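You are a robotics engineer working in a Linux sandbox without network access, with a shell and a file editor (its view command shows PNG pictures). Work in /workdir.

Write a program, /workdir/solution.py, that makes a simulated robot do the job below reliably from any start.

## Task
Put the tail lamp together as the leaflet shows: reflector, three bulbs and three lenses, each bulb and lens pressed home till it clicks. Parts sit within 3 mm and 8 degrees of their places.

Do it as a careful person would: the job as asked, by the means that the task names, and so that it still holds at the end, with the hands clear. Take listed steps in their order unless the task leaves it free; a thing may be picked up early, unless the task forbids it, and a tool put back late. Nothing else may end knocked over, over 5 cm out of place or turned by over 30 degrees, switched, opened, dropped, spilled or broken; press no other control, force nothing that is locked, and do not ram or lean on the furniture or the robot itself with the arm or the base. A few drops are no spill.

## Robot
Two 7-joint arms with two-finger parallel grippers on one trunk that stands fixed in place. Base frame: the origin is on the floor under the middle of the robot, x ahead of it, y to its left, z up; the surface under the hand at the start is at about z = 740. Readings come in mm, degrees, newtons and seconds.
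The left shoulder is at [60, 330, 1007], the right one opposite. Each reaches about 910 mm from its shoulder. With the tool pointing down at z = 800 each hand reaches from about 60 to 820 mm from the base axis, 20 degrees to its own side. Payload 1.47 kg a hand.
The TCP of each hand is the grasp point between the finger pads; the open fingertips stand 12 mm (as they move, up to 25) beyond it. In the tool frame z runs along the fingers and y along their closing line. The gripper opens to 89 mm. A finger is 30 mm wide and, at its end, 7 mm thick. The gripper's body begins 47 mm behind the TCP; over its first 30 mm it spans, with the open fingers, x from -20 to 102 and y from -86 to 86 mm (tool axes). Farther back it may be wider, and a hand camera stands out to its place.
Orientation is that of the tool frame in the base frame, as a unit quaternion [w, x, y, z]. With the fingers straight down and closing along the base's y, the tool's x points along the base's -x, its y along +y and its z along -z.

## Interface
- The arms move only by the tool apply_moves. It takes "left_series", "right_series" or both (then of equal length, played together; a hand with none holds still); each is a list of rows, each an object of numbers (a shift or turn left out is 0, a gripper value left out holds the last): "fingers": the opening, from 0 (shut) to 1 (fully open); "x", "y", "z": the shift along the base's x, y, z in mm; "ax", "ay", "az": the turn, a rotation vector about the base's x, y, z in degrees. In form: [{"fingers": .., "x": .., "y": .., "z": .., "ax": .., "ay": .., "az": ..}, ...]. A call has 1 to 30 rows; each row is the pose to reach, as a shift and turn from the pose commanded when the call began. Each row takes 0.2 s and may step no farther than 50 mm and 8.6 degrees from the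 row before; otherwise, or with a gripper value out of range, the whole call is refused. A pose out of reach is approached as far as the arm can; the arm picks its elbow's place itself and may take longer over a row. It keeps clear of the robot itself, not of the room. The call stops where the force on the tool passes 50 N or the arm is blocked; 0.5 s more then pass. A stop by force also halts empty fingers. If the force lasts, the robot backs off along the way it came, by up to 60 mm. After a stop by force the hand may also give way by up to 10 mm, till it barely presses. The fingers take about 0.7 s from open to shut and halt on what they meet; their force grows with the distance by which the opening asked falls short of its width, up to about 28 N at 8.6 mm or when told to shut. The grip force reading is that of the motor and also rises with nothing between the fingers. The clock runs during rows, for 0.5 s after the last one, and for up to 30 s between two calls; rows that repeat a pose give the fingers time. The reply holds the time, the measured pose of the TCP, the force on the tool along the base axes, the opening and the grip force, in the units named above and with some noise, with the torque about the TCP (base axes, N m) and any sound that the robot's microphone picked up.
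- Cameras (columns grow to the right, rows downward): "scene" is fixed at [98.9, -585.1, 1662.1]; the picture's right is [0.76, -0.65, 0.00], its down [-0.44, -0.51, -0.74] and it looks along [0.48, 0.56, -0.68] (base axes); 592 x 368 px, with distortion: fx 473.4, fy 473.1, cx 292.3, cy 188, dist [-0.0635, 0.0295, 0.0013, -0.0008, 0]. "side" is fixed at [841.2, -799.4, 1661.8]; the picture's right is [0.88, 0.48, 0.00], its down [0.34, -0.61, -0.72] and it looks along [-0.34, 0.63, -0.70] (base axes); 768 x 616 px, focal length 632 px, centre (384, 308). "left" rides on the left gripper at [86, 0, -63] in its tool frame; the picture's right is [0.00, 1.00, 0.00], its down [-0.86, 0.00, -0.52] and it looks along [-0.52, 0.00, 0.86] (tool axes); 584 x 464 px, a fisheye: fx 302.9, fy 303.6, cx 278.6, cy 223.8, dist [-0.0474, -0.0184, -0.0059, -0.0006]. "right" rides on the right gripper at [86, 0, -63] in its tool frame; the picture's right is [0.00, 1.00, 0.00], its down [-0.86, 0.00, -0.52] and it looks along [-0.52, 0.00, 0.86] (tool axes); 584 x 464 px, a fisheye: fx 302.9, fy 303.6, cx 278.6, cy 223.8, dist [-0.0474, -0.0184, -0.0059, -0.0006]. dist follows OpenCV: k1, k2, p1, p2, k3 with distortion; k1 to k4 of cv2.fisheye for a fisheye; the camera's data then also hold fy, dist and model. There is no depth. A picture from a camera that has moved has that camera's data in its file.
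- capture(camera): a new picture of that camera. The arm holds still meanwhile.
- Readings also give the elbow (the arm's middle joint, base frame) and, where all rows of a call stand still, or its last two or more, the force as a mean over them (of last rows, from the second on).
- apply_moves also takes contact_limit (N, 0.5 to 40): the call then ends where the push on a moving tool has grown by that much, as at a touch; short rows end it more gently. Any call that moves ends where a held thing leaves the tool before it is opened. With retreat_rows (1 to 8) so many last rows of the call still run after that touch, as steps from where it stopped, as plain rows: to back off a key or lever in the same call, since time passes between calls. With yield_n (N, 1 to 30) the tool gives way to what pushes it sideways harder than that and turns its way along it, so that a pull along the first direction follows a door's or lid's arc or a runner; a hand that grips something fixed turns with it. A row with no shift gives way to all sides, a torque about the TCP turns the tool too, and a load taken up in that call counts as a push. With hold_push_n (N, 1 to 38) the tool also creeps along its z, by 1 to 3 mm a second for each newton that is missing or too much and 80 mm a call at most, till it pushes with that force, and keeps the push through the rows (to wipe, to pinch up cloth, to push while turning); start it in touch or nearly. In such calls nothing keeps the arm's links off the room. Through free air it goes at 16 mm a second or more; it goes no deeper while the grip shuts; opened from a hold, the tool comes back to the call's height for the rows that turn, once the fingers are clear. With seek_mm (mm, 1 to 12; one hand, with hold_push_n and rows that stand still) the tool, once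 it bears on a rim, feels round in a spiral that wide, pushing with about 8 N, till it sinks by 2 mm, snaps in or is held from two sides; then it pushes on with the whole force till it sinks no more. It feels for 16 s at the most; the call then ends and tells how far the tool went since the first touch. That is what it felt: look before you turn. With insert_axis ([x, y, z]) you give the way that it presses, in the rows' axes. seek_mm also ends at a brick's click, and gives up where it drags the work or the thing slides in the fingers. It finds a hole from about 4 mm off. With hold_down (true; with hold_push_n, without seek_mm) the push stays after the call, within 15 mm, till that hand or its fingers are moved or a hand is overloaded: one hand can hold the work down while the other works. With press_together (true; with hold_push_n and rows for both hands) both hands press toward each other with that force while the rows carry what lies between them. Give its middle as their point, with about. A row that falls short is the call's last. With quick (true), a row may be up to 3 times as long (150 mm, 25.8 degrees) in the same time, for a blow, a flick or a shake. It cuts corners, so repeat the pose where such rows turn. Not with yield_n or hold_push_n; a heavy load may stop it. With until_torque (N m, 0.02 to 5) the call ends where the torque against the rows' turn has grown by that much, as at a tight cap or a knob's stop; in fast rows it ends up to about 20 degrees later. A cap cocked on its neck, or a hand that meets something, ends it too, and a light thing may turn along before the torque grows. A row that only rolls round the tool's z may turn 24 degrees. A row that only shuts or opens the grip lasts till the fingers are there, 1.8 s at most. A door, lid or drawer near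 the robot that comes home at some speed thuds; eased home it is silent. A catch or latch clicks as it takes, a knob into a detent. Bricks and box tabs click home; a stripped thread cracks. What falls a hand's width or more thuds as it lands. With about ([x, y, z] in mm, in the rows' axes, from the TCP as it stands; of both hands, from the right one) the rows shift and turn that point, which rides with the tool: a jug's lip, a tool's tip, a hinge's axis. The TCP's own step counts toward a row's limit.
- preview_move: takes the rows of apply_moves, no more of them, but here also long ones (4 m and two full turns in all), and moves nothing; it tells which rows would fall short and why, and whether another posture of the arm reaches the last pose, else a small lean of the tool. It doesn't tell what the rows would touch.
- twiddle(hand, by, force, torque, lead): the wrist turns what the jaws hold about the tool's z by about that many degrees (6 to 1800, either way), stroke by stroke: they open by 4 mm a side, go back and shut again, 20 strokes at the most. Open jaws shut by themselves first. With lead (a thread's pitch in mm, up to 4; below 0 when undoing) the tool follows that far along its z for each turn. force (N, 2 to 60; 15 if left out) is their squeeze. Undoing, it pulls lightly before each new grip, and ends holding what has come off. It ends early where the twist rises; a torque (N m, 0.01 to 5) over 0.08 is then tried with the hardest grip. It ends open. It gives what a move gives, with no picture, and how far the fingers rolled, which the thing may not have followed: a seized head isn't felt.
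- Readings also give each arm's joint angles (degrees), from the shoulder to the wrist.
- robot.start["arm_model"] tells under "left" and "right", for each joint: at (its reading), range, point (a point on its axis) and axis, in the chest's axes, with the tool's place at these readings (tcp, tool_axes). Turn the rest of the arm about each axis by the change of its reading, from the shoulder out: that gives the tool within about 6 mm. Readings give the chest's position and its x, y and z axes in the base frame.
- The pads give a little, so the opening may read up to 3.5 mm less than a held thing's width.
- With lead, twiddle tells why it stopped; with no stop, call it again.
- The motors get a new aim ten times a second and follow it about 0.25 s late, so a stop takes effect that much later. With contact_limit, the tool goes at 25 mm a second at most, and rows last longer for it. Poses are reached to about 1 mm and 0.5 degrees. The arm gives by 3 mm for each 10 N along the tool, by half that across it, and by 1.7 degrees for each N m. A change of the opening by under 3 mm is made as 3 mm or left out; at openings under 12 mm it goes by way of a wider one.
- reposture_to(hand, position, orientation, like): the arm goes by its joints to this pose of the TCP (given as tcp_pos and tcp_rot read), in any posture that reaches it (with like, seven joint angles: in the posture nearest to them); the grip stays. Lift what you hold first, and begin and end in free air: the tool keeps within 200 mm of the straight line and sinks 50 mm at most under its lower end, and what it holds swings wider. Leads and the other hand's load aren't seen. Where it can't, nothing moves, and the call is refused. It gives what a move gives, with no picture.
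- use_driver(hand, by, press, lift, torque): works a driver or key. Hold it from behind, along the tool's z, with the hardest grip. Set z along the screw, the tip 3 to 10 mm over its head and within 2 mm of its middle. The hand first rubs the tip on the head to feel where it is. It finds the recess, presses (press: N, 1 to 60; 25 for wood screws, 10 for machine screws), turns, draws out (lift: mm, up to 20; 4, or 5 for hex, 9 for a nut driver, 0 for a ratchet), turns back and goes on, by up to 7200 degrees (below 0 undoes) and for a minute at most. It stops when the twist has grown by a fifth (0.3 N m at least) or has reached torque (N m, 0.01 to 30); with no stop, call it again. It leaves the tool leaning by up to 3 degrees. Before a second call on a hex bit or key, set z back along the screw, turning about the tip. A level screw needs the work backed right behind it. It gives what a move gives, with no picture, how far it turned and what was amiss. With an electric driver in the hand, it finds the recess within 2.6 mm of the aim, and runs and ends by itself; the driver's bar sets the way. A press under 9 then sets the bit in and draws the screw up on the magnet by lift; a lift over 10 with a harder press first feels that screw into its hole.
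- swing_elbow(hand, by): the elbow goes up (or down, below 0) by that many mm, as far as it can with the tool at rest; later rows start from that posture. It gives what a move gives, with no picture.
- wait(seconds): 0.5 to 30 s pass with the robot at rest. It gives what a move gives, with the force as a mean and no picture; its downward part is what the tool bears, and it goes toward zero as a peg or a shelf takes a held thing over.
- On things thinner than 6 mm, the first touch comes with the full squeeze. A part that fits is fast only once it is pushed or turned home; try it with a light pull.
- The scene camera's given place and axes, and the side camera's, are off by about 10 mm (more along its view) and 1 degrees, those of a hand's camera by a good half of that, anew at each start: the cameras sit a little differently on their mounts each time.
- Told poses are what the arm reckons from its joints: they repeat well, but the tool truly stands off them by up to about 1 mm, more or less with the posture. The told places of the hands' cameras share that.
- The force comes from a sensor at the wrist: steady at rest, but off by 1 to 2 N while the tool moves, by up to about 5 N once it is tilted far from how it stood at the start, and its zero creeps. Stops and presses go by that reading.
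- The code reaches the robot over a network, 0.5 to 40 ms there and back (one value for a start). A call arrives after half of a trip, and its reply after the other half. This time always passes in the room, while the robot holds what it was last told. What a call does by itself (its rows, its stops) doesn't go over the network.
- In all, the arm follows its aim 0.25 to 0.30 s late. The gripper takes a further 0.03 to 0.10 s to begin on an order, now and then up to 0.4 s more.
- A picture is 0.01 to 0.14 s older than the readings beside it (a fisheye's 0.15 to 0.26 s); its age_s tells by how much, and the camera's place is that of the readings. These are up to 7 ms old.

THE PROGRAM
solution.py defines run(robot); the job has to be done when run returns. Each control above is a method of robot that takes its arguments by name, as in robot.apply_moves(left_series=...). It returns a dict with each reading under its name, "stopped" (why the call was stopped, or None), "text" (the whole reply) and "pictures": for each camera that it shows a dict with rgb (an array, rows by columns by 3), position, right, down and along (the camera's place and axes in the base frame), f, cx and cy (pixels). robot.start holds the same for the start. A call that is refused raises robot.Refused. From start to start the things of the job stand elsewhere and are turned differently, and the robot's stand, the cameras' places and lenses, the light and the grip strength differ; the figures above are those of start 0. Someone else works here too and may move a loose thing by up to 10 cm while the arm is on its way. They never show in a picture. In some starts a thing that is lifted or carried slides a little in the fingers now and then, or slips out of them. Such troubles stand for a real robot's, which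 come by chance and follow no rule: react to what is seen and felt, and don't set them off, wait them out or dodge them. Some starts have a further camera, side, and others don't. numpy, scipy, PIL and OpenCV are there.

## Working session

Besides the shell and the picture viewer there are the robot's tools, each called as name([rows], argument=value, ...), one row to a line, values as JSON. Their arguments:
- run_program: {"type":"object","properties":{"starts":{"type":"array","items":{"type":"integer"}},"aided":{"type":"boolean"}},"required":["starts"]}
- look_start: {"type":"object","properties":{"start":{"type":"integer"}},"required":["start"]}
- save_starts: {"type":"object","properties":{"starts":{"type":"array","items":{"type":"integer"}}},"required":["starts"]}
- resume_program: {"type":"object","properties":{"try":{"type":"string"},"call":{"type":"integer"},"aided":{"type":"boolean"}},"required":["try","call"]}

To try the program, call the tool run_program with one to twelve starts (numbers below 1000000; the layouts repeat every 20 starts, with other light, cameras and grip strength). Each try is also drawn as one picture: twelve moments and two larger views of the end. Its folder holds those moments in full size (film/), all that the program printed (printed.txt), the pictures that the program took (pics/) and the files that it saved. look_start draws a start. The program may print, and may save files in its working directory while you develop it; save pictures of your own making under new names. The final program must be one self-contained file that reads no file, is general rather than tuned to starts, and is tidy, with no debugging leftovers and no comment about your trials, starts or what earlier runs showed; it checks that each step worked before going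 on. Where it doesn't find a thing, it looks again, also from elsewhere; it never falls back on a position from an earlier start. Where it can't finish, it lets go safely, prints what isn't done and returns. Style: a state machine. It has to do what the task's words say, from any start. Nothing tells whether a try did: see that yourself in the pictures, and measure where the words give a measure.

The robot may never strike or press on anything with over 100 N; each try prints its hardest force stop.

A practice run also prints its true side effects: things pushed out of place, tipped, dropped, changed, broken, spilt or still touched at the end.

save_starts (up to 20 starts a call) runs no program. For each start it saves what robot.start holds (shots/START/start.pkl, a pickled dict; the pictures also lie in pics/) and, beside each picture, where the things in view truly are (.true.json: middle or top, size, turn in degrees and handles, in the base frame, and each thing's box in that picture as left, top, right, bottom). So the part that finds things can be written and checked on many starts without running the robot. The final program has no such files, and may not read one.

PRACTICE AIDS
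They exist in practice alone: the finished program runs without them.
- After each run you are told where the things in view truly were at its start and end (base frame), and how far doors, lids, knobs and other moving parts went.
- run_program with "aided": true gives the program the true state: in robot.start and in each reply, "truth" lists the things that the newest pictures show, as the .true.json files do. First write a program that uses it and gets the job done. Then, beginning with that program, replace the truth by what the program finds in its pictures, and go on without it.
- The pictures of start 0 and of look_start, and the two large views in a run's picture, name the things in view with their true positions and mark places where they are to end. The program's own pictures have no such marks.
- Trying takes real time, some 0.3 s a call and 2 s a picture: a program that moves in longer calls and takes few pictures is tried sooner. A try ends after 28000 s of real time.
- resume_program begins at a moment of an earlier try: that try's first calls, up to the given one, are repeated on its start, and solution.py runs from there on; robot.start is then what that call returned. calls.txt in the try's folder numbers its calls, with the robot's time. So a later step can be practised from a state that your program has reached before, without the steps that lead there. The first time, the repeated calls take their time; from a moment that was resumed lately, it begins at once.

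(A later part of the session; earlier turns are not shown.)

```bash
cd /workdir; ls runs/027_start52 | head -30; cat dev/brief.sh; cat dev/overlay.py; cat dev/verdict.py
```

```text
calls.txt
film
film.png
log.txt
pics
printed.txt
record.pkl
solution.py
#!/bin/bash
# brief.sh RUN: condensed log
awk '/^>>/{ if($2=="recover"||$2=="inspect"||$2=="carry"||$2=="set_down") printf "\n[%s %s]",$2,$3; next} /^ *# (plan|DROPPED|inspected|check|touch|pressed|fallen|tamped)/{s=$0; sub(/^ *# /,"",s); gsub(/  +/," ",s); gsub(/\[ /,"[",s); gsub(/ \]/,"]",s); printf " | %s",s}' /workdir/runs/$1/log.txt | cut -c1-${2:-420}; echo


# ======== development overlay ========
import pickle, sys, time
np.set_printoptions(suppress=True, linewidth=200, precision=2)
RECORD = []
_view = Hand.view
def _rec_view(self):
    v = _view(self)
    f = sys._getframe(1); names = []
    while f and len(names) < 4: names.append(f.f_code.co_name); f = f.f_back
    RECORD.append(dict(side=self.side, picture={k: x for k, x in self.picture.items() if k != 'rgb'}, png=cv2.imencode('.png', v.rgb)[1],
                       position=v.position, axes=v.axes, opening=v.opening, mount=self.mount, tag='/'.join(names), pose=self.pose.copy(),
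                       truth=self.robot.truth, load=None if self.load is None else (self.load.kind.name, self.load.foot.copy(), self.load.axes.copy())))
    v.number = len(RECORD) - 1
    return v
Hand.view = _rec_view
class Proxy:
    def __init__(s, r): s.r = r; s.start = r.start; s.Refused = r.Refused; s.truth = r.start.get('truth'); s.n = s.n0 = 0; s.t0 = time.time(); s.log = open('log.txt', 'w')
    def __getattr__(s, name):
        def call(**kw):
            if s.n - s.n0 > 1500 or time.time() - s.t0 > 3000: raise SystemError('development cap')
            rep = getattr(s.r, name)(**kw); s.n += 1
            if name == 'capture':
                s.truth = rep.get('truth'); print(s.n, 'capture', len(RECORD), file=s.log); return rep
            side = s.side = kw.get('hand') or ('left' if 'left_series' in kw else 'right' if 'right_series' in kw else getattr(s, '__dict__').get('side', 'left'))
            f = sys._getframe(1); names = []
            while f and len(names) < 5: names.append(f.f_code.co_name); f = f.f_back
            extra = [l for l in rep['text'].split('\n') if not l.startswith(('left', 'right', 'chest', 'clock')) and 'changed by as much' not in l]
            g = lambda k: np.array(rep[side + '_' + k])
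            print(s.n, rep['clock'], '/'.join(n for n in names if n not in ('send', 'run', 'follow', '_rec_view', '<module>', 'advance', '_adv')), side[0], g('tcp_pos'), 'F', g('force'), 'M', g('moment'), 'w', g('width'), 'j', g('joint angles').round().astype(int), extra or '', file=s.log, flush=True)
            return rep
        return call
def NOTE(*a):
    print('   #', *[np.round(x, 2) if isinstance(x, (float, np.ndarray)) else x for x in a], file=PROXY.log, flush=True)
def TRUE_YAW(part):
    T = [t for v in RECORD for t in v['truth'] or [] if 'bulb' in t['name'] and np.linalg.norm(part.foot[:2] - t['centre'][:2]) < 6]
    return wrap(part.yaw - T[-1]['yaw'], 180) if T else None
def NOTE_FOUND(found): pass
import io, os
G = globals()
class P(pickle.Pickler):
    def persistent_id(s, o):
        if isinstance(o, Proxy): return 'PROXY'
        if isinstance(o, np.ndarray) and o.ndim == 3 and o.dtype == np.uint8: return 'BLANK'
        if isinstance(o, (type, Kind)):
            for k, v in G.items():
                if v is o: return k
class U(pickle.Unpickler):
    def persistent_load(s, k): return G[k]
BLANK = np.zeros((464, 584, 3), np.uint8)
STATES = {}
_advance = Assembly.advance
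def _adv(self, state):
    if self.fixtures is not None:
        b = io.BytesIO(); P(b).dump(self); STATES.setdefault(PROXY.n, (state.__name__, b.getvalue()))
    print('>>', state.__name__, PROXY.n, file=PROXY.log)
    setbacks = self.setbacks
    return _advance(self, state)
Assembly.advance = _adv
def run(robot):
    global PROXY
    PROXY = p = Proxy(robot); t = time.time(); job = None
    try:
        if robot.start['clock'] > 0:
            name, call = open('/workdir/dev/resume.txt').read().split()[:2]
            old = pickle.load(open(f'/workdir/runs/{name}/record.pkl', 'rb')); state, data = old['states'][int(call)]
            p.start = {**old['start'], **robot.start, 'arm_model': old['start']['arm_model']}; p.n = int(call); p.n0 = p.n
            job = U(io.BytesIO(data)).load(); state = getattr(job, state)
            state = G.get('ON_RESUME', lambda job, state: state)(job, state)
            while state is not None: state = job.advance(state)
        else:
            job = Assembly(p); job.run()
    finally:
        pickle.dump(dict(views=RECORD, benches={h.side: h.bench for h in job.hands}, states=STATES,
                         start={k: v for k, v in p.start.items() if k != 'pictures'}), open('record.pkl', 'wb'))
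        print('calls', p.n, 'views', len(RECORD), 'real', round(time.time() - t))
# verdict.py PREFIX: clicks and troubles of each try of a run
import glob,sys,re
for d in sorted(glob.glob(f'/workdir/runs/{sys.argv[1]}_*'),key=lambda d:int(d.split('start')[1])):
    L=open(d+'/log.txt').read(); P=[l for l in open(d+'/printed.txt').read().split('\n') if l and not l.startswith('calls')]
    touches=[len(re.findall('# touch',x)) for x in L.split('>> carry')[1:]]
    F=[round(float(re.search(r'\[([^\]]*)\]',l).group(1).split()[2])) for l in L.split('\n') if '# pressed' in l]
    print(d[14:],'snaps',L.count('snap'),'thuds',L.count('thud'),'touches',touches,'twists',L.count('# twist'),'tamps',L.count('# tamped'),'slides',[l[11:] for l in L.split('\n') if '# slide' in l and re.search(r'[1-9]\d*\.',l)],P)
```

```bash
cd /workdir; grep -n ">> recover" runs/027_start52/log.txt; awk '/>> carry/{c++} c==1' runs/027_start52/log.txt | cut -c1-220 | head -70
```

```text
103:>> recover 82
>> carry 73
74 124.7 travel/carry l [723.9 262.  869.7] F [-0.3  0.   0. ] M [-0.01 -0.05 -0.01] w 43.2 j [  6  43  -2  72   6  63 114] 
75 125.8 go_to/swing_to/travel/carry l [689.4  50.  869. ] F [ 0.4 -0.1 -0.1] M [ 0.    0.05 -0.01] w 43.2 j [ 23  47  -1  65   4  64 134] 
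76 127.0 travel/carry l [689.4  50.5 839.1] F [-0.2  0.2 -0.1] M [-0.04 -0.03  0.  ] w 43.2 j [ 24  49  -1  67   5  61 133] 
77 127.9 move/carry l [689.4  50.4 839.3] F [-0.3  0.1  0. ] M [-0.02 -0.05  0.  ] w 43.2 j [ 24  49  -1  67   5  61 133] 
>> seat 77
78 128.9 move/touch_down/seat l [689.4  50.5 839.3] F [-0.2  0.1  0. ] M [-0.03 -0.03  0.  ] w 43.2 j [ 24  49  -1  67   5  61 133] 
79 130.3 sink/touch_down/seat l [689.8  50.1 829.6] F [-0.2  0.2 -0.1] M [-0.03 -0.03  0.  ] w 43.2 j [ 24  50  -1  67   5  60 133] 
80 132.6 sink/touch_down/seat l [689.9  49.9 820.4] F [-0.2  0.3  0.8] M [-0.04 -0.03  0.  ] w 43.2 j [ 24  50  -1  68   5  59 133] 
   # touch (0, 0) 5.2 [ 0.25 -0.08  5.2 ]
>> press 80
81 133.8 nudge/lean/press l [690.2  49.8 820.3] F [-0.7  0.4  3.2] M [-0.03  0.01 -0.01] w 43.2 j [ 24  50  -1  68   5  58 133] 
   # pressed reflector 0 [-0.5  0.3  3.2] 5.1 [ 0.64 -0.25  5.1 ]
82 134.8 relax/press l [690.2  49.8 820.4] F [0.  0.1 0.9] M [-0.03 -0.02  0.  ] w 43.2 j [ 24  50  -1  68   5  59 133] 
>> recover 82
83 136.1 rise/recover l [690.3  49.7 869.8] F [-0.3  0.1  0. ] M [-0.02 -0.04  0.  ] w 43.2 j [ 24  48  -1  64   5  65 134] 
```

```bash
cd /workdir; cat src/a_geometry.py src/b_view.py src/c_lamp.py
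```

```text
"""Put the tail lamp together: reflector, stop bulb, indicator bulbs, tail lens, indicator lenses.

Lengths are mm, angles degrees, forces N. A tool pose is [x, y, z, yaw, pitch]: at yaw 0 and
pitch 0 the fingers point down with the hand camera on the robot's side; a positive pitch leans
the fingers away from the camera, so the pads always stay upright. A bench pose is
[x, y, z, heading]: the lamp's middle at table height, its x axis across the lamp and away from
the robot. Heights in the models count from the table, or from a part's own foot.
"""
import itertools
from dataclasses import dataclass, replace
from functools import cached_property

import cv2
import numpy as np
from scipy.ndimage import gaussian_filter1d
from scipy.optimize import least_squares
from scipy.spatial.transform import Rotation

UP = np.array([0.0, 0.0, 1.0])
TABLE_Z = 740.0


# ---------------------------------------------------------------- geometry

def wrap(angle, period=360.0):
    return (angle + period / 2) % period - period / 2


def unit(v):
    return v / (np.linalg.norm(v, axis=-1, keepdims=True) + 1e-12)


def dot(a, b):
    return (a * b).sum(-1)


def bearing(v):
    return np.degrees(np.arctan2(v[..., 1], v[..., 0]))


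def triangle_angle(a, b, opposite):
    return np.degrees(np.arccos(np.clip((a * a + b * b - opposite ** 2) / (2 * a * b), -1, 1)))


def level(angle):
    """Horizontal unit vectors at these bearings."""
    a = np.radians(angle)
    return np.stack([np.cos(a), np.sin(a), np.zeros_like(a)], -1)


def frame(yaw, lean=0.0):
    """Rotations that lean z about y (its lower end toward x) and then turn about the vertical."""
    yaw, lean = np.broadcast_arrays(np.asarray(yaw, float), np.asarray(lean, float))
    c, s = np.cos(np.radians(lean))[..., None], np.sin(np.radians(lean))[..., None]
    ahead = level(yaw)
    return np.stack([c * ahead + s * UP, level(yaw + 90), c * UP - s * ahead], -1)


def tool_axes(pose):
    return frame(pose[..., 3], pose[..., 4]) * [-1, 1, -1]


def from_tool(pose, points):
    """Points given in the tool frame, in the base frame: one set for each pose."""
    return points @ np.swapaxes(tool_axes(pose), -1, -2) + pose[..., None, :3]


def from_bench(bench, points):
    return points @ np.swapaxes(frame(bench[..., 3]), -1, -2) + bench[..., None, :3]


def to_bench(bench, points):
    return (points - bench[:3]) @ frame(bench[3])


def grid(*axes):
    return np.array(list(itertools.product(*axes)), float)


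def ring(centre, radius, count):
    """Points of a level circle, anticlockwise, and their tangents."""
    angles = np.arange(count) * 360.0 / count
    return np.add(centre, radius * level(angles)), level(angles + 90)


def rectangle(centre, size, counts, span):
    """Points on the sides of a level rectangle, anticlockwise, and their tangents."""
    points, tangents = [], []
    for side in range(4):
        out, along = level(90.0 * side), level(90.0 * side + 90)
        count = counts[side % 2]
        for t in np.linspace(-span, span, count) if count > 1 else [0.0]:
            points.append(np.add(centre, (out * size[side % 2] + along * t * size[1 - side % 2]) / 2))
            tangents.append(along)
    return np.array(points), np.array(tangents)


@dataclass
class Block:
    """An upright obstacle: a rectangle of these half sizes, grown by a radius, up to a top."""
    centre: np.ndarray
    top: float
    half: tuple = (0.0, 0.0)
    radius: float = 0.0
    yaw: float = 0.0

    def distance(self, points):
        local = np.abs((points[..., :2] - self.centre[:2]) @ frame(self.yaw)[:2, :2]) - self.half
        outside = np.linalg.norm(np.maximum(local, 0), axis=-1) + np.minimum(local.max(-1), 0)
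        return np.maximum(outside - self.radius, points[..., 2] - self.top)


@dataclass
class Slope:
    """A sheet that leans back from a foot line, with everything behind it."""
    foot: np.ndarray
    yaw: float
    half_width: float
    steepness: float = 60.0

    def distance(self, points):
        local = (points - self.foot) @ frame(self.yaw, self.steepness)
        return np.maximum(local[..., 2], np.abs(local[..., 1]) - self.half_width)


def distance_to(obstacles, points):
    result = np.full(points.shape[:-1], 1e3)
    for obstacle in obstacles:
        result = np.minimum(result, obstacle.distance(points))
    return result


def in_sight(eye, points, obstacles):
    """Whether the lines from the points to the eye pass all obstacles."""
    steps = np.arange(3.0, 170.0, 6.0)[:, None]
    line = eye - points
    reach = np.minimum(steps, np.linalg.norm(line, axis=-1)[..., None, None])
    return distance_to(obstacles, points[..., None, :] + reach * unit(line)[..., None, :]).min(-1) > 0


# ---------------------------------------------------------------- the hand's shape

CAMERA_AT = np.array([86.0, 0.0, -63.0])
CAMERA_AXES = Rotation.from_matrix(np.array([[0, 1, 0], [-.855, 0, -.518], [-.518, 0, .855]]).T).as_matrix()
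FULL_OPENING = 89.0
PAD_HALF_WIDTH = 15.0


def tip_reach(opening):
    """How far the fingertips stand beyond the TCP; the linkage swings them forward as they shut."""
    return np.interp(opening, [0, 15, 30, 44, 54, 70, 89], [23.8, 24.8, 24.4, 23.4, 21.8, 18.3, 12.1])


def finger_shape(opening, side):
    """Surface points, in the tool frame, of a finger's pad and of its linkage."""
    gap, tip = opening / 2, tip_reach(opening)
    knuckle = np.array([59 + 0.32 * opening, -36 - 0.33 * opening])
    root = np.array([gap + 15, tip - 42])
    pad = np.vstack([grid(np.linspace(-15, 15, 5), [gap, gap + 7], [tip]),
                     grid(np.linspace(-15, 15, 3), [gap, gap + 13], tip - np.array([9, 20, 31, 42]))])
    link = [[x, *(root + t * (knuckle - root))] for x in (-14, 0, 14) for t in np.linspace(0, 1, 5)]
    link += [[x, gap * 0.4, -47] for x in (-14, 14)] + [[x, gap, tip - 42] for x in (-14, 14)]
    return pad * [1, side, 1], np.array(link) * [1, side, 1]


PALM = grid([-26, 0, 26], np.linspace(-53, 53, 9), [-47])
HAND_BODY = np.vstack([
    PALM, grid([-58], [-20, 0, 20], [-80, -120]), grid([-40, 40], [-50, 0, 50], [-110, -170]),
    ring([0, 0, -247], 90, 8)[0],
    [[x, y, z] for x, z in ((58, -100), (76, -75), (95, -63), (103, -74), (110, -85)) for y in (-15, 0, 15)]])


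def hand_pieces(opening):
    """The pads, and the rest of the hand."""
    pads, links = zip(finger_shape(opening, 1), finger_shape(opening, -1))
    return np.vstack(pads), np.vstack([HAND_BODY, *links])


def hand_shape(opening):
    return np.vstack(hand_pieces(opening))
# ---------------------------------------------------------------- pictures

TABLE_SPOTS = grid(np.arange(-170, 130, 7), np.arange(-320, 400, 7), [0])


class View:
    """A hand camera's picture with the tool pose that it was taken from.

    The mount (shift and turn of the camera in its own axes) is the hand's and is shared, so
    that every picture gains from a better calibration.
    """

    def __init__(self, picture, position, axes, opening, mount, bench=None):
        self.position, self.axes, self.opening, self.mount, self.bench = position, axes, opening, mount, bench
        self.focal = np.array([picture["f"], picture.get("fy", picture["f"])])
        self.centre = np.array([picture["cx"], picture["cy"]])
        self.bend = np.append(np.asarray(picture["dist"], float)[3::-1], 1.0)
        self.rgb = picture["rgb"]
        self.open = self.unhidden()

    @property
    def eye(self):
        return self.position + self.axes @ (CAMERA_AT + CAMERA_AXES @ self.mount[:3])

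    @property
    def camera_axes(self):
        return self.axes @ CAMERA_AXES @ Rotation.from_rotvec(self.mount[3:], degrees=True).as_matrix()

    def project(self, points):
        local = (points - self.eye) @ self.camera_axes
        off_axis = np.hypot(local[..., 0], local[..., 1]) + 1e-9
        angle = np.minimum(np.arctan2(off_axis, local[..., 2]), 1.4)
        scale = angle * np.polyval(self.bend, angle ** 2) / off_axis
        return local[..., :2] * scale[..., None] * self.focal + self.centre

    def rays(self, pixels):
        plane = (pixels - self.centre) / self.focal
        angle = bent = np.linalg.norm(plane, axis=-1, keepdims=True)
        for _ in range(8):
            angle = bent / np.polyval(self.bend, angle ** 2)
        return np.concatenate([unit(plane) * np.sin(angle), np.cos(angle)], -1) @ self.camera_axes.T

    def unhidden(self):
        """The pixels inside the lens circle that the hand itself doesn't cover."""
        rows, columns = np.indices(self.rgb.shape[:2])
        radius = np.hypot(columns - self.centre[0], rows - self.centre[1])
        mask = (radius < 0.965 * self.focal[0]).astype(np.uint8)
        palm = np.vstack([PALM, PALM * [1, 1.6, 1] - [0, 0, 30]])
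        for shape in (palm, *finger_shape(self.opening, 1), *finger_shape(self.opening, -1)):
            corners = self.project(shape @ self.axes.T + self.position).round().astype(np.int32)
            cv2.fillConvexPoly(mask, cv2.convexHull(corners), 0)
        margin = 7 if self.mount.any() else 25
        return cv2.erode(mask, np.ones((margin, margin), np.uint8), borderValue=0)

    def sees(self, points):
        return sample(self.open, self.project(points), cv2.INTER_NEAREST) > 0

    @cached_property
    def colours(self):
        """Red, green and blue as multiples of the table's grey."""
        rgb = self.rgb.astype(np.float32)
        pale = rgb[self.open > 0]
        if self.bench is not None:
            table = from_bench(self.bench, TABLE_SPOTS)
            table = sample(rgb, self.project(table))[self.sees(table)]
            table = table[table.max(1) < 1.8 * table.min(1)]
            pale = table if len(table) > 100 else pale
        return rgb / np.maximum(np.median(pale, 0), 10)

    def contrast(self, first, second):
        a, b = self.colours[..., first], self.colours[..., second]
        return (a - b) / (a + b + 0.25)

    def brightness(self):
        return np.log(self.colours.mean(2) + 0.12)

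    def warmth(self):
        """Red against blue: 0 for grey, 0.12 for paper, 0.2 for wood, more for amber and red."""
        return self.contrast(0, 2)

    def amber(self):
        return np.minimum(self.warmth(), 1.4 * self.contrast(1, 2))

    def red(self):
        return self.contrast(0, 1) - 0.5 * np.abs(self.contrast(1, 2))

    def white(self):
        return self.brightness() - 3 * np.abs(self.warmth())

    def wood(self):
        return 0.2 - np.minimum(np.abs(self.warmth() - 0.2), 0.25)

    def glint(self):
        """Thin bright lines, such as a polished rim."""
        brightness = self.brightness()
        return np.clip(brightness - cv2.GaussianBlur(brightness, (0, 0), 2.5), 0, 0.12)


def sample(image, pixels, how=cv2.INTER_LINEAR):
    flat = pixels.reshape(-1, 2).astype(np.float32)
    padded = np.pad(flat, ((0, -len(flat) % 256), (0, 0))).reshape(-1, 256, 2)
    values = cv2.remap(image, padded, None, how)
    return values.reshape(-1, *image.shape[2:])[:len(flat)].reshape(pixels.shape[:-1] + image.shape[2:])


def peaks(score, window, count):
    """Row and column of the highest local maxima."""
    score = score.astype(np.float32)
    found = np.argwhere((score >= cv2.dilate(score, np.ones((window, window), np.uint8))) & (score > 0))
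    return found[np.argsort(-score[tuple(found.T)])[:count]]


def find_edges(image, pixels, normals, reach, sign):
    """The steepest step along each normal: its offset in pixels and its slope.

    The sign is 1 where the image must fall along the normal, -1 where it must rise, 0 for any change.
    """
    offsets = np.arange(-reach - 2, reach + 2.01, 0.25)
    line = pixels[:, None] + offsets[:, None] * normals[:, None]
    aside = 0.7 * normals[:, None, ::-1] * [1, -1]
    profile = sum(sample(image, line + k * aside, cv2.INTER_CUBIC) for k in (-1, 0, 1)) / 3
    slope = 4 * gaussian_filter1d(profile, 2.5, axis=1, order=1)
    slope = (-sign * slope if sign else np.linalg.norm(np.atleast_3d(slope), axis=2))[:, 7:-7]
    offsets = offsets[8:-8]
    before, here, after = slope[:, :-2], slope[:, 1:-1], slope[:, 2:]
    crest = here * (here >= before) * (here >= after)
    best = np.arange(len(pixels)), np.argmax(crest * (1 - 0.35 * (offsets / reach) ** 2), 1)
    shift = (before[best] - after[best]) / (2 * (before[best] - 2 * here[best] + after[best]) - 1e-9)
    return offsets[best[1]] + 0.25 * np.clip(shift, -1, 1), crest[best]


# ---------------------------------------------------------------- the lamp's base

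SOCKET_Y = (-100.0, 0.0, 100.0)
SOCKET_TOP, DECK_TOP, SEAT_TOP, BOARD_TOP = 56.0, 46.0, 40.0, 18.0
BOARD_SIZE = (84.0, 270.0)


def lamp_patches():
    """Points on the base with the brightness and warmth expected there."""
    cream = np.vstack([grid([-r, r], [y - 2.5, y + 2.5], [SOCKET_TOP]) for y, r in zip(SOCKET_Y, (4, 6, 4))]
                      + [grid([-4, 4], [-6, 6], [SOCKET_TOP])])
    silver = np.vstack([ring([0, y, 44.4], 15, 8)[0] for y in SOCKET_Y[::2]])
    black = np.vstack([grid([-18, 0, 18], [-34, -24, 24, 34], [DECK_TOP]), grid([0], [-68, -58, -48, 48, 58, 68], [36])]
                      + [ring([0, y, SEAT_TOP], 25.5, 8)[0] for y in SOCKET_Y[::2]])
    wood = np.vstack([grid([-36, 36], np.linspace(-112, 112, 9), [BOARD_TOP]), grid([-24, 24], [-58, 58], [BOARD_TOP]),
                      grid([-20, 20], [-130, 130], [BOARD_TOP])])
    table = np.vstack([grid([-58, 58], np.linspace(-120, 120, 7), [0]), grid([-25, 25], [-152, 152], [0])])
    groups = ((cream, 1.0, 0.3), (silver, 0.7, 0.0), (black, -0.6, 0.0), (wood, -0.2, 1.0), (table, 0.2, 0.0))
    return np.vstack([g[0] for g in groups]), np.vstack([np.tile(g[1:], (len(g[0]), 1)) for g in groups])


def lamp_edges():
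    """Edges of the base: points, tangents, the channel that shows them, its sign and least slope."""
    tops = [ring([0, y, SOCKET_TOP], r, 24) for y, r in zip(SOCKET_Y, (7.9, 10.9, 7.9))]
    slots = [rectangle([0, y, SOCKET_TOP], (3.8, length), (count, 1), 0.6)
             for y, length, count in zip(SOCKET_Y, (10, 16.5, 10), (4, 7, 4))]
    discs = [ring([0, y, 44.4], 21.4, 16) for y in SOCKET_Y[::2]]
    board = [rectangle([0, 0, BOARD_TOP], BOARD_SIZE, (14, 4), 0.9)]
    groups = ((tops, 0, 1, 0.06), (slots, 0, -1, 0.08), (discs, 0, 1, 0.06), (board, 1, 1, 0.025))
    return [(*map(np.vstack, zip(*shapes)), *rest) for shapes, *rest in groups]


LAMP_PATCHES, LAMP_EDGES = lamp_patches(), lamp_edges()


def lamp_blocks(bench):
    """The table and the base as obstacles."""
    shapes = [(0, 0, (3000, 3000), 0), (0, BOARD_TOP, np.divide(BOARD_SIZE, 2), 0), (0, DECK_TOP, (24, 40), 0),
              (0, SEAT_TOP, (7, 100), 0), (0, SOCKET_TOP - 0.5, (0, 0), 11)]
    shapes += [(y, top, (0, 0), radius) for y in SOCKET_Y[::2] for top, radius in ((DECK_TOP, 28), (SOCKET_TOP - 0.5, 8))]
    return [Block(from_bench(bench, np.array([[0, y, 0]]))[0], bench[2] + top, half, radius, bench[3])
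            for y, top, half, radius in shapes]


def work_bounds(bench):
    """What lies beyond the place of work isn't looked at, so the hands don't work there."""
    shapes = [(300, side * y, top, (550, 300)) for side in (1, -1) for y, top in ((730, 110), (790, 600))]
    return [Block(from_bench(bench, np.array([[x, y, 0]]))[0], bench[2] + top, half, 0, bench[3])
            for x, y, top, half in shapes + [(650, 0, 600, (300, 900))]]


def lamp_likeness(view, benches, exposed=True):
    """How well the picture correlates with the lamp's base at each of these bench poses."""
    points, expected = LAMP_PATCHES
    pixels = view.project(from_bench(benches, points))
    image = cv2.GaussianBlur(np.dstack([view.brightness(), view.warmth()]), (0, 0), 0.8)
    plain = view.open * cv2.erode((image[..., 1] < 0.36).astype(np.uint8), np.ones((3, 3), np.uint8))
    weight = (sample(plain, pixels, cv2.INTER_NEAREST) * exposed)[..., None].astype(np.float32)
    count = weight.sum(1, keepdims=True) + 1e-6
    a, b = (weight * (v - (weight * v).sum(1, keepdims=True) / count) for v in (sample(image, pixels), expected))
    correlation = (a * b).sum(1) / np.sqrt(((a * a).sum(1) + 0.02) * ((b * b).sum(1) + 0.5))
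    return correlation.mean(1) * np.minimum(1, count[:, 0, 0] / (0.55 * len(points)))


def align_lamp(view, bench, reach):
    """The best bench pose within reach of the given one, and its likeness."""
    exposed = in_sight(view.eye, from_bench(bench, LAMP_PATCHES[0]) + UP, lamp_blocks(bench))
    for step, count in ((3.0, round(reach / 3)), (1.0, 3), (0.4, 2)):
        shifts = np.arange(-count, count + 1) * step
        poses = bench + grid(shifts, shifts, [0], np.arange(-2, 3) * step * 0.7)
        likeness = lamp_likeness(view, poses, exposed)
        bench = poses[likeness.argmax()]
    return bench, likeness.max()


def spot_lamp(view):
    """Search a whole picture for the base, starting from bright spots that may be sockets."""
    cell = 3.0
    offsets = np.arange(-540, 540, cell)
    points = grid(offsets, offsets, [0]).reshape(len(offsets), -1, 3) + [*view.eye[:2], TABLE_Z + SOCKET_TOP]
    plan = sample(view.brightness(), view.project(points))
    contrast = cv2.GaussianBlur(plan, (0, 0), 4 / cell) - cv2.GaussianBlur(plan, (0, 0), 16 / cell)
    spots = points[tuple(peaks(contrast * view.sees(points), 7, 70).T)]
    headings = np.arange(0, 180, 3.0)
    poses = np.array([[*(spot - y * level(h + 90))[:2], TABLE_Z, h]
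                      for spot in spots for y in SOCKET_Y for h in headings]).reshape(-1, 4)
    if not len(poses):
        return None, 0.0
    best = poses[np.argsort(-lamp_likeness(view, poses))[:8]]
    bench, likeness = max((align_lamp(view, pose, 15) for pose in best), key=lambda found: found[1])
    bench[3] = bearing(bench) + wrap(bench[3] - bearing(bench), 180)
    return bench, likeness


def calibrate(views, bench, mount):
    """Fit the bench pose and the camera's mount (changed in place) to pictures of the base.

    Returns the bench pose and the share of the sockets' edges that lie where the fit puts them.
    """
    anchors = np.vstack([grid([0], SOCKET_Y, [SOCKET_TOP]), grid([-35, 35], [-100, 100], [BOARD_TOP])])
    aligned = [(view, *align_lamp(view, bench, 24)) for view in views]
    marks = [(view, view.project(from_bench(pose, anchors))) for view, pose, likeness in aligned if likeness > 0.55]
    if len(marks) < 3:
        return bench, 0.0

    def solve(misses, scale, bench):
        def residuals(x):
            mount[:] = x[4:]
            return np.concatenate([*misses(x[:4]), scale * x[4:] / [5, 5, 5, 1, 1, 1], [scale * (x[2] - TABLE_Z) / 2]])
        x = least_squares(residuals, np.r_[bench, mount], loss="cauchy", f_scale=scale, x_scale=1.0).x
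        mount[:] = x[4:]
        return x[:4]

    bench = solve(lambda b: [(v.project(from_bench(b, anchors)) - seen).ravel() for v, seen in marks], 2.0, bench)
    for reach in (4.0, 2.5, 1.5):
        found, hits = [], []
        for view, _ in marks:
            view.open = view.unhidden()
            channels, rows = (view.brightness(), view.warmth()), []
            for index, (points, tangents, channel, sign, least) in enumerate(LAMP_EDGES):
                world = from_bench(bench, points)
                pixels = view.project(world)
                normals = unit(view.project(from_bench(bench, points + 0.1 * tangents)) - pixels)[:, ::-1] * [-1, 1]
                offset, slope = find_edges(channels[channel], pixels, normals, reach, sign)
                seen = view.sees(world)
                rows.append(np.c_[points, pixels + offset[:, None] * normals, normals][seen & (slope > least)])
                if index < 2:
                    hits.extend(((slope > least) & (np.abs(offset) < 1))[seen])
            found.append((view, np.vstack(rows)))
        bench = solve(lambda b: [((v.project(from_bench(b, r[:, :3])) - r[:, 3:5]) * r[:, 5:]).sum(1)
                                 for v, r in found], 0.4, bench)
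    return bench, np.mean(hits)
```

```bash
cd /workdir; cat src/d_parts.py src/e_blade.py
```

```text
# ---------------------------------------------------------------- the loose things

@dataclass(eq=False)
class Kind:
    """A sort of thing: a rectangle of these half sizes, grown by a radius that changes with height."""
    name: str
    profile: tuple          # (height, radius) from the foot up
    stain: object           # the View method in whose image it stands out
    depth: float            # by about how much
    half: tuple = (0.0, 0.0)
    grip: float = 0.0       # height of the pads' lowest corner above the foot
    entry: float = 0.0      # height of the foot where it comes to its guide on the lamp
    home: float = 0.0       # height of the foot when it is home
    push: float = 0.0       # the hardest push that it is given; none if it only rests in its place
    blade: float = 0.0      # length of a bulb's blade

    def __post_init__(self):
        self.height, self.radius = np.max(self.profile, 0)
        self.waist = [height for height, radius in self.profile if radius == self.radius]
        self.width = 2 * (self.half[1] + self.radius)
        self.boxy = self.half[0] > 0
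        self.sure = 0.4 if self.width > 45 else 0.56
        self.keyed = self.boxy or self.blade > 0
        round_it = ring(np.zeros(3), 1, 32)[0]
        core = np.sign(round_it.round(6)) * [*self.half, 0]
        self.surface = np.vstack([core + radius * round_it + height * UP for height, radius in self.profile])


REFLECTOR = Kind("reflector", ((0, 13), (8, 18.5), (16, 22)), View.brightness, 0.3, grip=5, entry=56, home=46)
STOP_BULB = Kind("stop bulb", ((9, 7.8), (12.5, 9.6), (16, 10), (28.5, 10), (31.2, 9.5), (33.5, 8.1), (35.4, 5.9), (37, 1.5)),
                 View.white, 0.4, grip=17, entry=56, home=47, push=24, blade=15)
INDICATOR_BULB = Kind("indicator bulb", ((9, 5.6), (12.3, 7.1), (16, 7.4), (25, 7.4), (27, 7), (28.7, 5.9), (30, 4.3), (31, 1.2)),
                      View.amber, 0.3, grip=12, entry=56, home=47, push=24, blade=9)
TAIL_LENS = Kind("tail lens", ((0, 4), (50, 4)), View.red, 0.45, (39, 23), grip=18, entry=44.5, home=40, push=36)
INDICATOR_LENS = Kind("indicator lens", ((0, 25), (42, 25), (48, 19), (50, 3)),
                      View.amber, 0.6, grip=18, entry=45.5, home=40, push=32)
HOLDER = Kind("bulb holder", ((0, 0), (16, 0)), View.wood, 0.2, (85, 25))
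LEAFLET_HALF_WIDTH = 210.0


@dataclass(eq=False)
class Part:
    """A thing of a kind: the middle of its underside and its axes, x along a box or a blade.

    The yaw of a bulb that lies on its side is the way that its blade points.
    """
    kind: Kind
    foot: np.ndarray
    axes: np.ndarray

    @property
    def yaw(self):
        return bearing(self.axes[:, 1]) - 90

    @property
    def lying(self):
        return self.axes[2, 2] < 0.7

    @property
    def middle(self):
        return self.foot + self.axes[:, 2] * self.kind.height / 2

    def place(self, points):
        return points @ self.axes.T + self.foot

    def surface(self):
        return self.place(np.vstack([self.kind.surface, np.zeros(3)]))

    def block(self):
        kind = self.kind
        half = (kind.height / 2 - kind.radius + 1, 0) if self.lying else kind.half
        return Block(self.middle, self.surface()[:, 2].max(), half, kind.radius, self.yaw)

    def seen_from(self, position, axes):
        return Part(self.kind, (self.foot - position) @ axes, axes.T @ self.axes)

    def carried_by(self, position, axes):
        return Part(self.kind, axes @ self.foot + position, axes @ self.axes)

    def on(self, bench):
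        """A part given in the bench's frame, in the base frame."""
        return self.carried_by(bench[:3], frame(bench[3]))

    def shifted(self, motion):
        """Moved by a shift and by a turn about its middle."""
        axes = Rotation.from_rotvec(motion[3:], degrees=True).as_matrix() @ self.axes
        return Part(self.kind, self.middle + motion[:3] - axes[:, 2] * self.kind.height / 2, axes)

    def turned(self, angle):
        return self.shifted(np.r_[0, 0, 0, angle * UP])

    def all_round(self, step):
        return [self.turned(angle) for angle in range(0, 360, step)]

    def resting_at(self, height):
        return Part(self.kind, self.foot + (height - self.surface()[:, 2].min()) * UP, self.axes)

    def table_motions(self):
        """The shifts and turns by which it can move on the table, as far as they show."""
        return np.diag([20.0, 20, 0, 0, 0, 20])[[0, 1, 5] if self.kind.boxy or self.lying else [0, 1]]


def lying_bulb(kind, point, yaw):
    """A bulb on its side, with the middle of its glass over a point of the table."""
    axes = frame(yaw, 90)
    return Part(kind, point + kind.radius * UP - axes[:, 2] * (kind.profile[0][0] + kind.height) / 2, axes)


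def regrasp(poses, part, goal):
    """The tool poses at which a part, held from these poses, has come to a goal."""
    axes = goal.axes @ part.axes.T @ tool_axes(poses)
    yaws = poses[..., 3] + wrap(bearing(axes[..., 1]) - 90 - poses[..., 3])
    result = np.stack([0 * yaws] * 3 + [yaws, np.degrees(np.arctan2(-axes[..., 2, 0], -axes[..., 2, 2]))], -1)
    foot = (part.foot - poses[..., None, :3]) @ tool_axes(poses)
    result[..., :3] = goal.foot - from_tool(result, foot)[..., 0, :]
    return result


def outline(view, part, count):
    """Points all round a part's outline in a picture, their pixels and the outward normals there."""
    surface = part.place(part.kind.surface)
    pixels = view.project(surface)
    hull = cv2.convexHull(pixels.astype(np.float32), returnPoints=False)[:, 0]
    hull = np.append(hull, hull[0])
    run = np.r_[0, np.cumsum(np.linalg.norm(np.diff(pixels[hull], axis=0), axis=1))]
    steps = (np.arange(count) + np.array([[0.3], [0.5], [0.7]])) * run[-1] / count
    before, points, after = np.stack([np.interp(steps, run, axis) for axis in surface[hull].T], -1)
    normals = unit(view.project(after) - view.project(before))[:, ::-1] * [1, -1]
    return points, view.project(points), normals


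def shown(view, points, obstacles):
    """Which of these points a picture shows."""
    return view.sees(points) & in_sight(view.eye, points + 0.5 * UP, obstacles)


def edges_round(view, part, obstacles, reach, shaded):
    """The edges near a part's outline: its points, pixels and normals, their offsets, which are in view, which are found."""
    kind = part.kind
    points, pixels, normals = outline(view, part, 64)
    if kind is REFLECTOR or shaded and kind is STOP_BULB:
        offset, slope = find_edges(view.brightness(), pixels, normals, reach, 0)
    else:
        offset, slope = find_edges(kind.stain(view), pixels, normals, reach, 1)
    nearer, change = find_edges(view.colours, pixels + offset[:, None] * normals, normals, 1.5, 0)
    seen = shown(view, points, obstacles)
    return points, pixels, normals, offset + nearer * (change > 0), seen, seen & (slope > min(0.03, kind.depth / 10))


def fit_outline(views, part, obstacles, motions, reaches=(7, 4, 2.5, 2), shaded=False):
    """Move a part by these motions (rows, scaled to what is likely) till it fits the pictures' edges.

    Returns the part and the share of its visible outline that lies on an edge.
    """
    total, share = np.zeros(len(motions)), 0.0
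    for reach in reaches:
        slopes, misses, hits = [np.zeros((0, len(motions)))], [[]], [[]]
        for view in views:
            points, pixels, normals, offset, seen, found = edges_round(view, part, obstacles, reach, shaded)
            own = (points - part.foot) @ part.axes
            moved = [dot(view.project(part.shifted(0.01 * m).place(own)) - pixels, normals) * 100 for m in motions]
            slopes.append(np.transpose(moved)[found])
            misses.append(offset[found])
            hits.append((found & (np.abs(offset) < 1.5))[seen])
        slopes, misses, hits = map(np.concatenate, (slopes, misses, hits))
        share = hits.sum() / max(len(hits), 16)
        step, scale = np.zeros(len(motions)), reach / 2
        for _ in range(6):
            weights = 0.5 / (1 + ((misses - slopes @ step) / scale) ** 2)
            step = np.linalg.solve(slopes.T * weights @ slopes + np.eye(len(step)), slopes.T * weights @ misses - total)
            scale = max(0.6 * scale, 0.5)
        total += step
        part = part.shifted(step @ motions)
    return part, share


def fit_slide(view, part):
    """A held part where a picture clearly shows that it has slid to between the pads, or else as it is.

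    A bulb is too small to show its distance, so it is taken to hang as low as before.
    """
    sight = unit(part.middle - view.eye)
    ways = np.array([[*level(bearing(sight)), 0, 0, 0], [*UP, 0, 0, 0]])[:1 if part.kind.blade else 2]
    fits = [(0.25, part)]
    for way, step in itertools.product(ways, range(-12, 13, 3)):
        seen, share = fit_outline([view], part.shifted(step * way), [], 6 * ways, (5, 3, 2, 2), True)
        slide = seen.foot - part.foot
        if np.linalg.norm(np.cross(slide, sight)) < 1.6:
            fits.append((share, part))
        elif slide[2] < 1.5:
            fits.append((share - 0.2 - 0.01 * np.linalg.norm(slide), seen))
    return max(fits, key=lambda fit: fit[0])[1]


def fullness(views, part):
    """How strongly a part's inside has the colour of its kind; about 1 if it is there."""
    values = []
    for view in views:
        points, pixels, normals = outline(view, part, 32)
        inner = pixels.mean(0) + (pixels - pixels.mean(0)) * np.array([0.3, 0.7])[:, None, None]
        image, seen = part.kind.stain(view), sample(view.open, inner, cv2.INTER_NEAREST) > 0
        if seen.any():
            around = np.percentile(sample(image, pixels + 4 * normals), 30)
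            values.append(np.percentile(sample(image, inner)[seen], 65) - around)
    return np.median(values) / part.kind.depth if values else 0.0


def is_missing(view, part, obstacles):
    """Whether a picture shows the place of a lens from close by, but not its colour."""
    points = part.place(grid([-12, 12], [-12, 12], [10, 25, 40]))
    clear = shown(view, points, obstacles) & in_sight(points, view.eye + 0 * points, obstacles)
    return np.linalg.norm(part.middle - view.eye) < 300 and clear.mean() > 0.8 and fullness([view], part) < 0.2


CELL = 2.0
PLAN_X, PLAN_Y = np.arange(-220, 320, CELL), np.arange(-440, 440, CELL)


def plan_points(bench, height):
    return from_bench(bench, np.stack(np.broadcast_arrays(PLAN_X[:, None], PLAN_Y, height), -1))


def plan_image(views, points, stain):
    """The pictures laid on a level plane and merged; those from nearer count more."""
    total, weights = np.zeros((2, *points.shape[:2]), np.float32)
    for view in views:
        pixels = view.project(points)
        weight = sample(view.open, pixels, cv2.INTER_NEAREST) * (200 / np.linalg.norm(points - view.eye, axis=-1)) ** 4
        total += weight * sample(stain(view), pixels)
        weights += weight
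    return total / (weights + 0.02)


def matches(plan, half, radius, yaws, hollow=False):
    """How much a shape, or only its rim, stands out of a plan: the best score and its yaw in each cell."""
    span = np.arange(-1, 1.001, 1 / np.ceil((np.hypot(*half) + radius + 12) / CELL))
    offsets = grid(span, span).reshape(len(span), -1, 2) * CELL * (len(span) // 2)
    scores = []
    for yaw in yaws:
        outside = Block(np.zeros(3), 1e3, half, radius, yaw).distance(np.dstack([offsets, 0 * offsets[..., 0]]))
        inner = (outside < 0.5) & (outside > (-2.5 if hollow else -1e3))
        outer = (outside > 3) & (outside < 11)
        scores.append(cv2.filter2D(plan, -1, (inner / inner.sum() - outer / outer.sum()).astype(np.float32)))
    return np.max(scores, 0), np.asarray(yaws)[np.argmax(scores, 0)]


def find_leaflet(views, bench):
    """The leaflet that leans behind the lamp, from the line where its paper meets the table."""
    points = plan_points(bench, 0.0)
    steps = [np.gradient(cv2.GaussianBlur(plan_image(views, points, stain), (0, 0), 1), axis=0) / size
             for stain, size in ((View.brightness, 0.05), (View.warmth, 0.008))]
    edge = np.clip(np.minimum(*steps), 0, 1) * (PLAN_X > 70)[:, None]
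    score, yaws = matches(edge, (1.5, LEAFLET_HALF_WIDTH), 0, np.arange(-36, 37, 1.0))
    best = np.unravel_index(score.argmax(), score.shape)
    return [Slope(points[best], bench[3] + yaws[best], LEAFLET_HALF_WIDTH + 10)] if score[best] > 0.25 else []


def best_views(views, part, obstacles, count):
    middle = part.middle[None]
    views = [view for view in views if shown(view, middle, obstacles)[0]]
    return sorted(views, key=lambda view: np.linalg.norm(view.eye - middle))[:count]


def confirm(views, part, obstacles):
    """A part fitted to the pictures, with a mark of how sure it is that it is there."""
    views = best_views(views, part, obstacles, 6)
    part, share = fit_outline(views, part, obstacles, part.table_motions())
    return part, share * (1 if part.kind is REFLECTOR else np.clip(fullness(views, part) / 0.6, 0, 1))


def likely_places(views, bench, kind, heights, half, count, obstacles):
    """Points of the free table, and yaws, where a kind's colour shows in this shape at all these heights."""
    hollow = kind is REFLECTOR
    stain = View.glint if hollow else lambda view: np.clip(kind.stain(view), 0, 1.5 * kind.depth)
    plan = np.min([plan_image(views, plan_points(bench, height), stain) for height in heights], 0)
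    points = plan_points(bench, 0.0)
    room = distance_to(obstacles[1:], points + 8 * UP)
    size = int((kind.width + 16) / CELL) | 1
    plan = cv2.morphologyEx(plan, cv2.MORPH_TOPHAT, np.ones((size, size), np.uint8)) * (room > 0)
    score, yaws = matches(plan, half, kind.radius, np.arange(0, 180, 7.5 if half[0] else 180), hollow)
    cells = peaks(score * (room > min(kind.width / 2 - 4, 7)), 9, count)
    return [(points[cell], bench[3] + yaws[cell]) for cell in map(tuple, cells)]


def find_parts(views, bench, kind, count, obstacles):
    """Up to so many things of a kind on the free table; a bulb may have fallen over."""
    guesses = [Part(kind, point, frame(yaw))
               for point, yaw in likely_places(views, bench, kind, kind.waist, kind.half, count + 3, obstacles)]
    if kind.blade:
        places = likely_places(views, bench, kind, [kind.radius], (4, 0), count + 2, obstacles)
        guesses += [lying_bulb(kind, point, yaw + turn) for point, yaw in places for turn in range(0, 360, 45)]
    found = [confirm(views, guess, obstacles) for guess in guesses]
    NOTE_FOUND(found)
    parts = []
    for part, mark in sorted(((part, mark - 0.12 * part.lying) for part, mark in found), key=lambda entry: -entry[1]):
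        taken = obstacles[1:] + [other.block() for other in parts]
        room = distance_to(taken, np.r_[part.middle[:2], bench[2] + 8])
        if mark > kind.sure and room > min(kind.width / 2 - 3, 6):
            parts.append(part)
    return parts[:count]
# ---------------------------------------------------------------- a bulb's blade

BLADE_THICKNESS, WIRE_PLACE, WIRE_WIDTH = 3.0, 0.28, 0.6
BLADE_YAWS = np.arange(0, 180, 1.0)
BLUR, GRAIN = 0.75, 0.15


def blade_faces(eye, rays, bulb):
    """Which of these rays meet the blade's broad face, its narrow face, and a wire."""
    half = np.array([bulb.kind.blade / 2, BLADE_THICKNESS / 2, 6])
    eye, rays = (eye - bulb.foot) @ bulb.axes - [0, 0, 6], rays @ bulb.axes + 1e-9
    near, far = (-np.sign(rays) * half - eye) / rays, (np.sign(rays) * half - eye) / rays
    hit = near.max(-1) < far.min(-1)
    broad = hit & (near.argmax(-1) == 1)
    along = eye[0] + near[..., 1] * rays[..., 0]
    wire = broad & (np.abs(np.abs(along) - WIRE_PLACE * bulb.kind.blade) < WIRE_WIDTH / 2)
    return np.dstack([broad, hit & ~broad, wire]).astype(np.float32)


def blade_evidence(view, bulb):
    """For each turn of the blade about the bulb's axis, how much of the picture there its faces explain."""
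    toward = view.eye - bulb.foot
    aside = level(bearing(toward) + 90)
    across = np.array([aside, unit(np.cross(toward, aside))])
    reach = np.vstack([ring([0, 0, height], bulb.kind.blade / 2 + 3.5, 24)[0] for height in (-1, 6)]) @ bulb.axes.T @ across.T
    low, high = reach.min(0), reach.max(0)
    window = np.dstack(np.meshgrid(*(np.arange(a, b, GRAIN) for a, b in zip(low, high))))
    plane = bulb.foot + window @ across
    glass = np.zeros(view.open.shape, np.uint8)
    cv2.fillConvexPoly(glass, outline(view, bulb, 48)[1].round().astype(np.int32), 1)
    if bulb.lying:
        glass[view.warmth() > 0.13] = 1
    free = sample(view.open * (1 - cv2.dilate(glass, np.ones((7, 7), np.uint8))), view.project(plane), cv2.INTER_NEAREST) > 0
    free[1::2] = free[:, 1::2] = False
    if free.sum() < 300:
        return 0 * BLADE_YAWS
    shifts = grid(*[np.arange(-1, 1.01, 0.25)] * 2) @ across
    seen = sample(view.brightness(), view.project(plane[free][:, None] + shifts), cv2.INTER_CUBIC)
    u, w = window[free].T / (high - low).max() * 2
    ground = np.linalg.qr(np.transpose([u ** i * w ** j for i in range(5) for j in range(5 - i)]))[0]
    seen -= ground @ (ground.T @ seen)
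    blur = BLUR * np.linalg.norm(toward) / view.focal[0] / GRAIN
    rise = window[free] @ across @ bulb.axes[:, 2] / 10
    shares = []
    for yaw in BLADE_YAWS:
        faces = blade_faces(view.eye, plane - view.eye, Part(bulb.kind, bulb.foot, bulb.axes @ frame(yaw)))
        faces = cv2.GaussianBlur(faces, (0, 0), blur)[free]
        faces = np.c_[faces, faces[:, :2] * rise[:, None]]
        faces -= ground @ (ground.T @ faces)
        overlap = faces.T @ seen
        explained = (overlap * np.linalg.solve(faces.T @ faces + 0.1 * np.eye(5), overlap)).sum(0)
        shares.append(np.max(explained / (seen ** 2).sum(0)))
    return -np.log(1 - np.array(shares))


def fit_standing(views, bulb, obstacles):
    """A standing bulb fitted to close pictures, with the turn of its blade."""
    bulb = fit_outline(views, bulb, obstacles, bulb.table_motions(), shaded=True)[0]
    return bulb.turned(BLADE_YAWS[np.argmax(sum(blade_evidence(view, bulb) for view in views))])


def fit_fallen(views, bulb, obstacles):
    """A lying bulb fitted to close pictures, with its slight tilt, and the way round that shows a blade."""
    point = bulb.place((bulb.kind.profile[0][0] + bulb.kind.height) / 2 * UP) - bulb.kind.radius * UP
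    fits = []
    for yaw in (bulb.yaw, bulb.yaw + 180):
        guess = lying_bulb(bulb.kind, point, yaw)
        motions = np.vstack([guess.table_motions(), np.r_[0.5 * UP, 0, 0, 0], np.r_[0, 0, 0, 3 * guess.axes[:, 1]]])
        fitted, share = fit_outline(views, guess, obstacles, motions, (7, 4, 2.5, 2, 2), True)
        evidence = np.max(sum(blade_evidence(view, fitted) for view in views)) / len(views)
        NOTE('fallen', fitted.middle, round(fitted.yaw), np.degrees(np.arccos(fitted.axes[2, 2])), share, evidence)
        fits.append((evidence + 2 * share, fitted))
    return max(fits, key=lambda fit: fit[0])[1]
```

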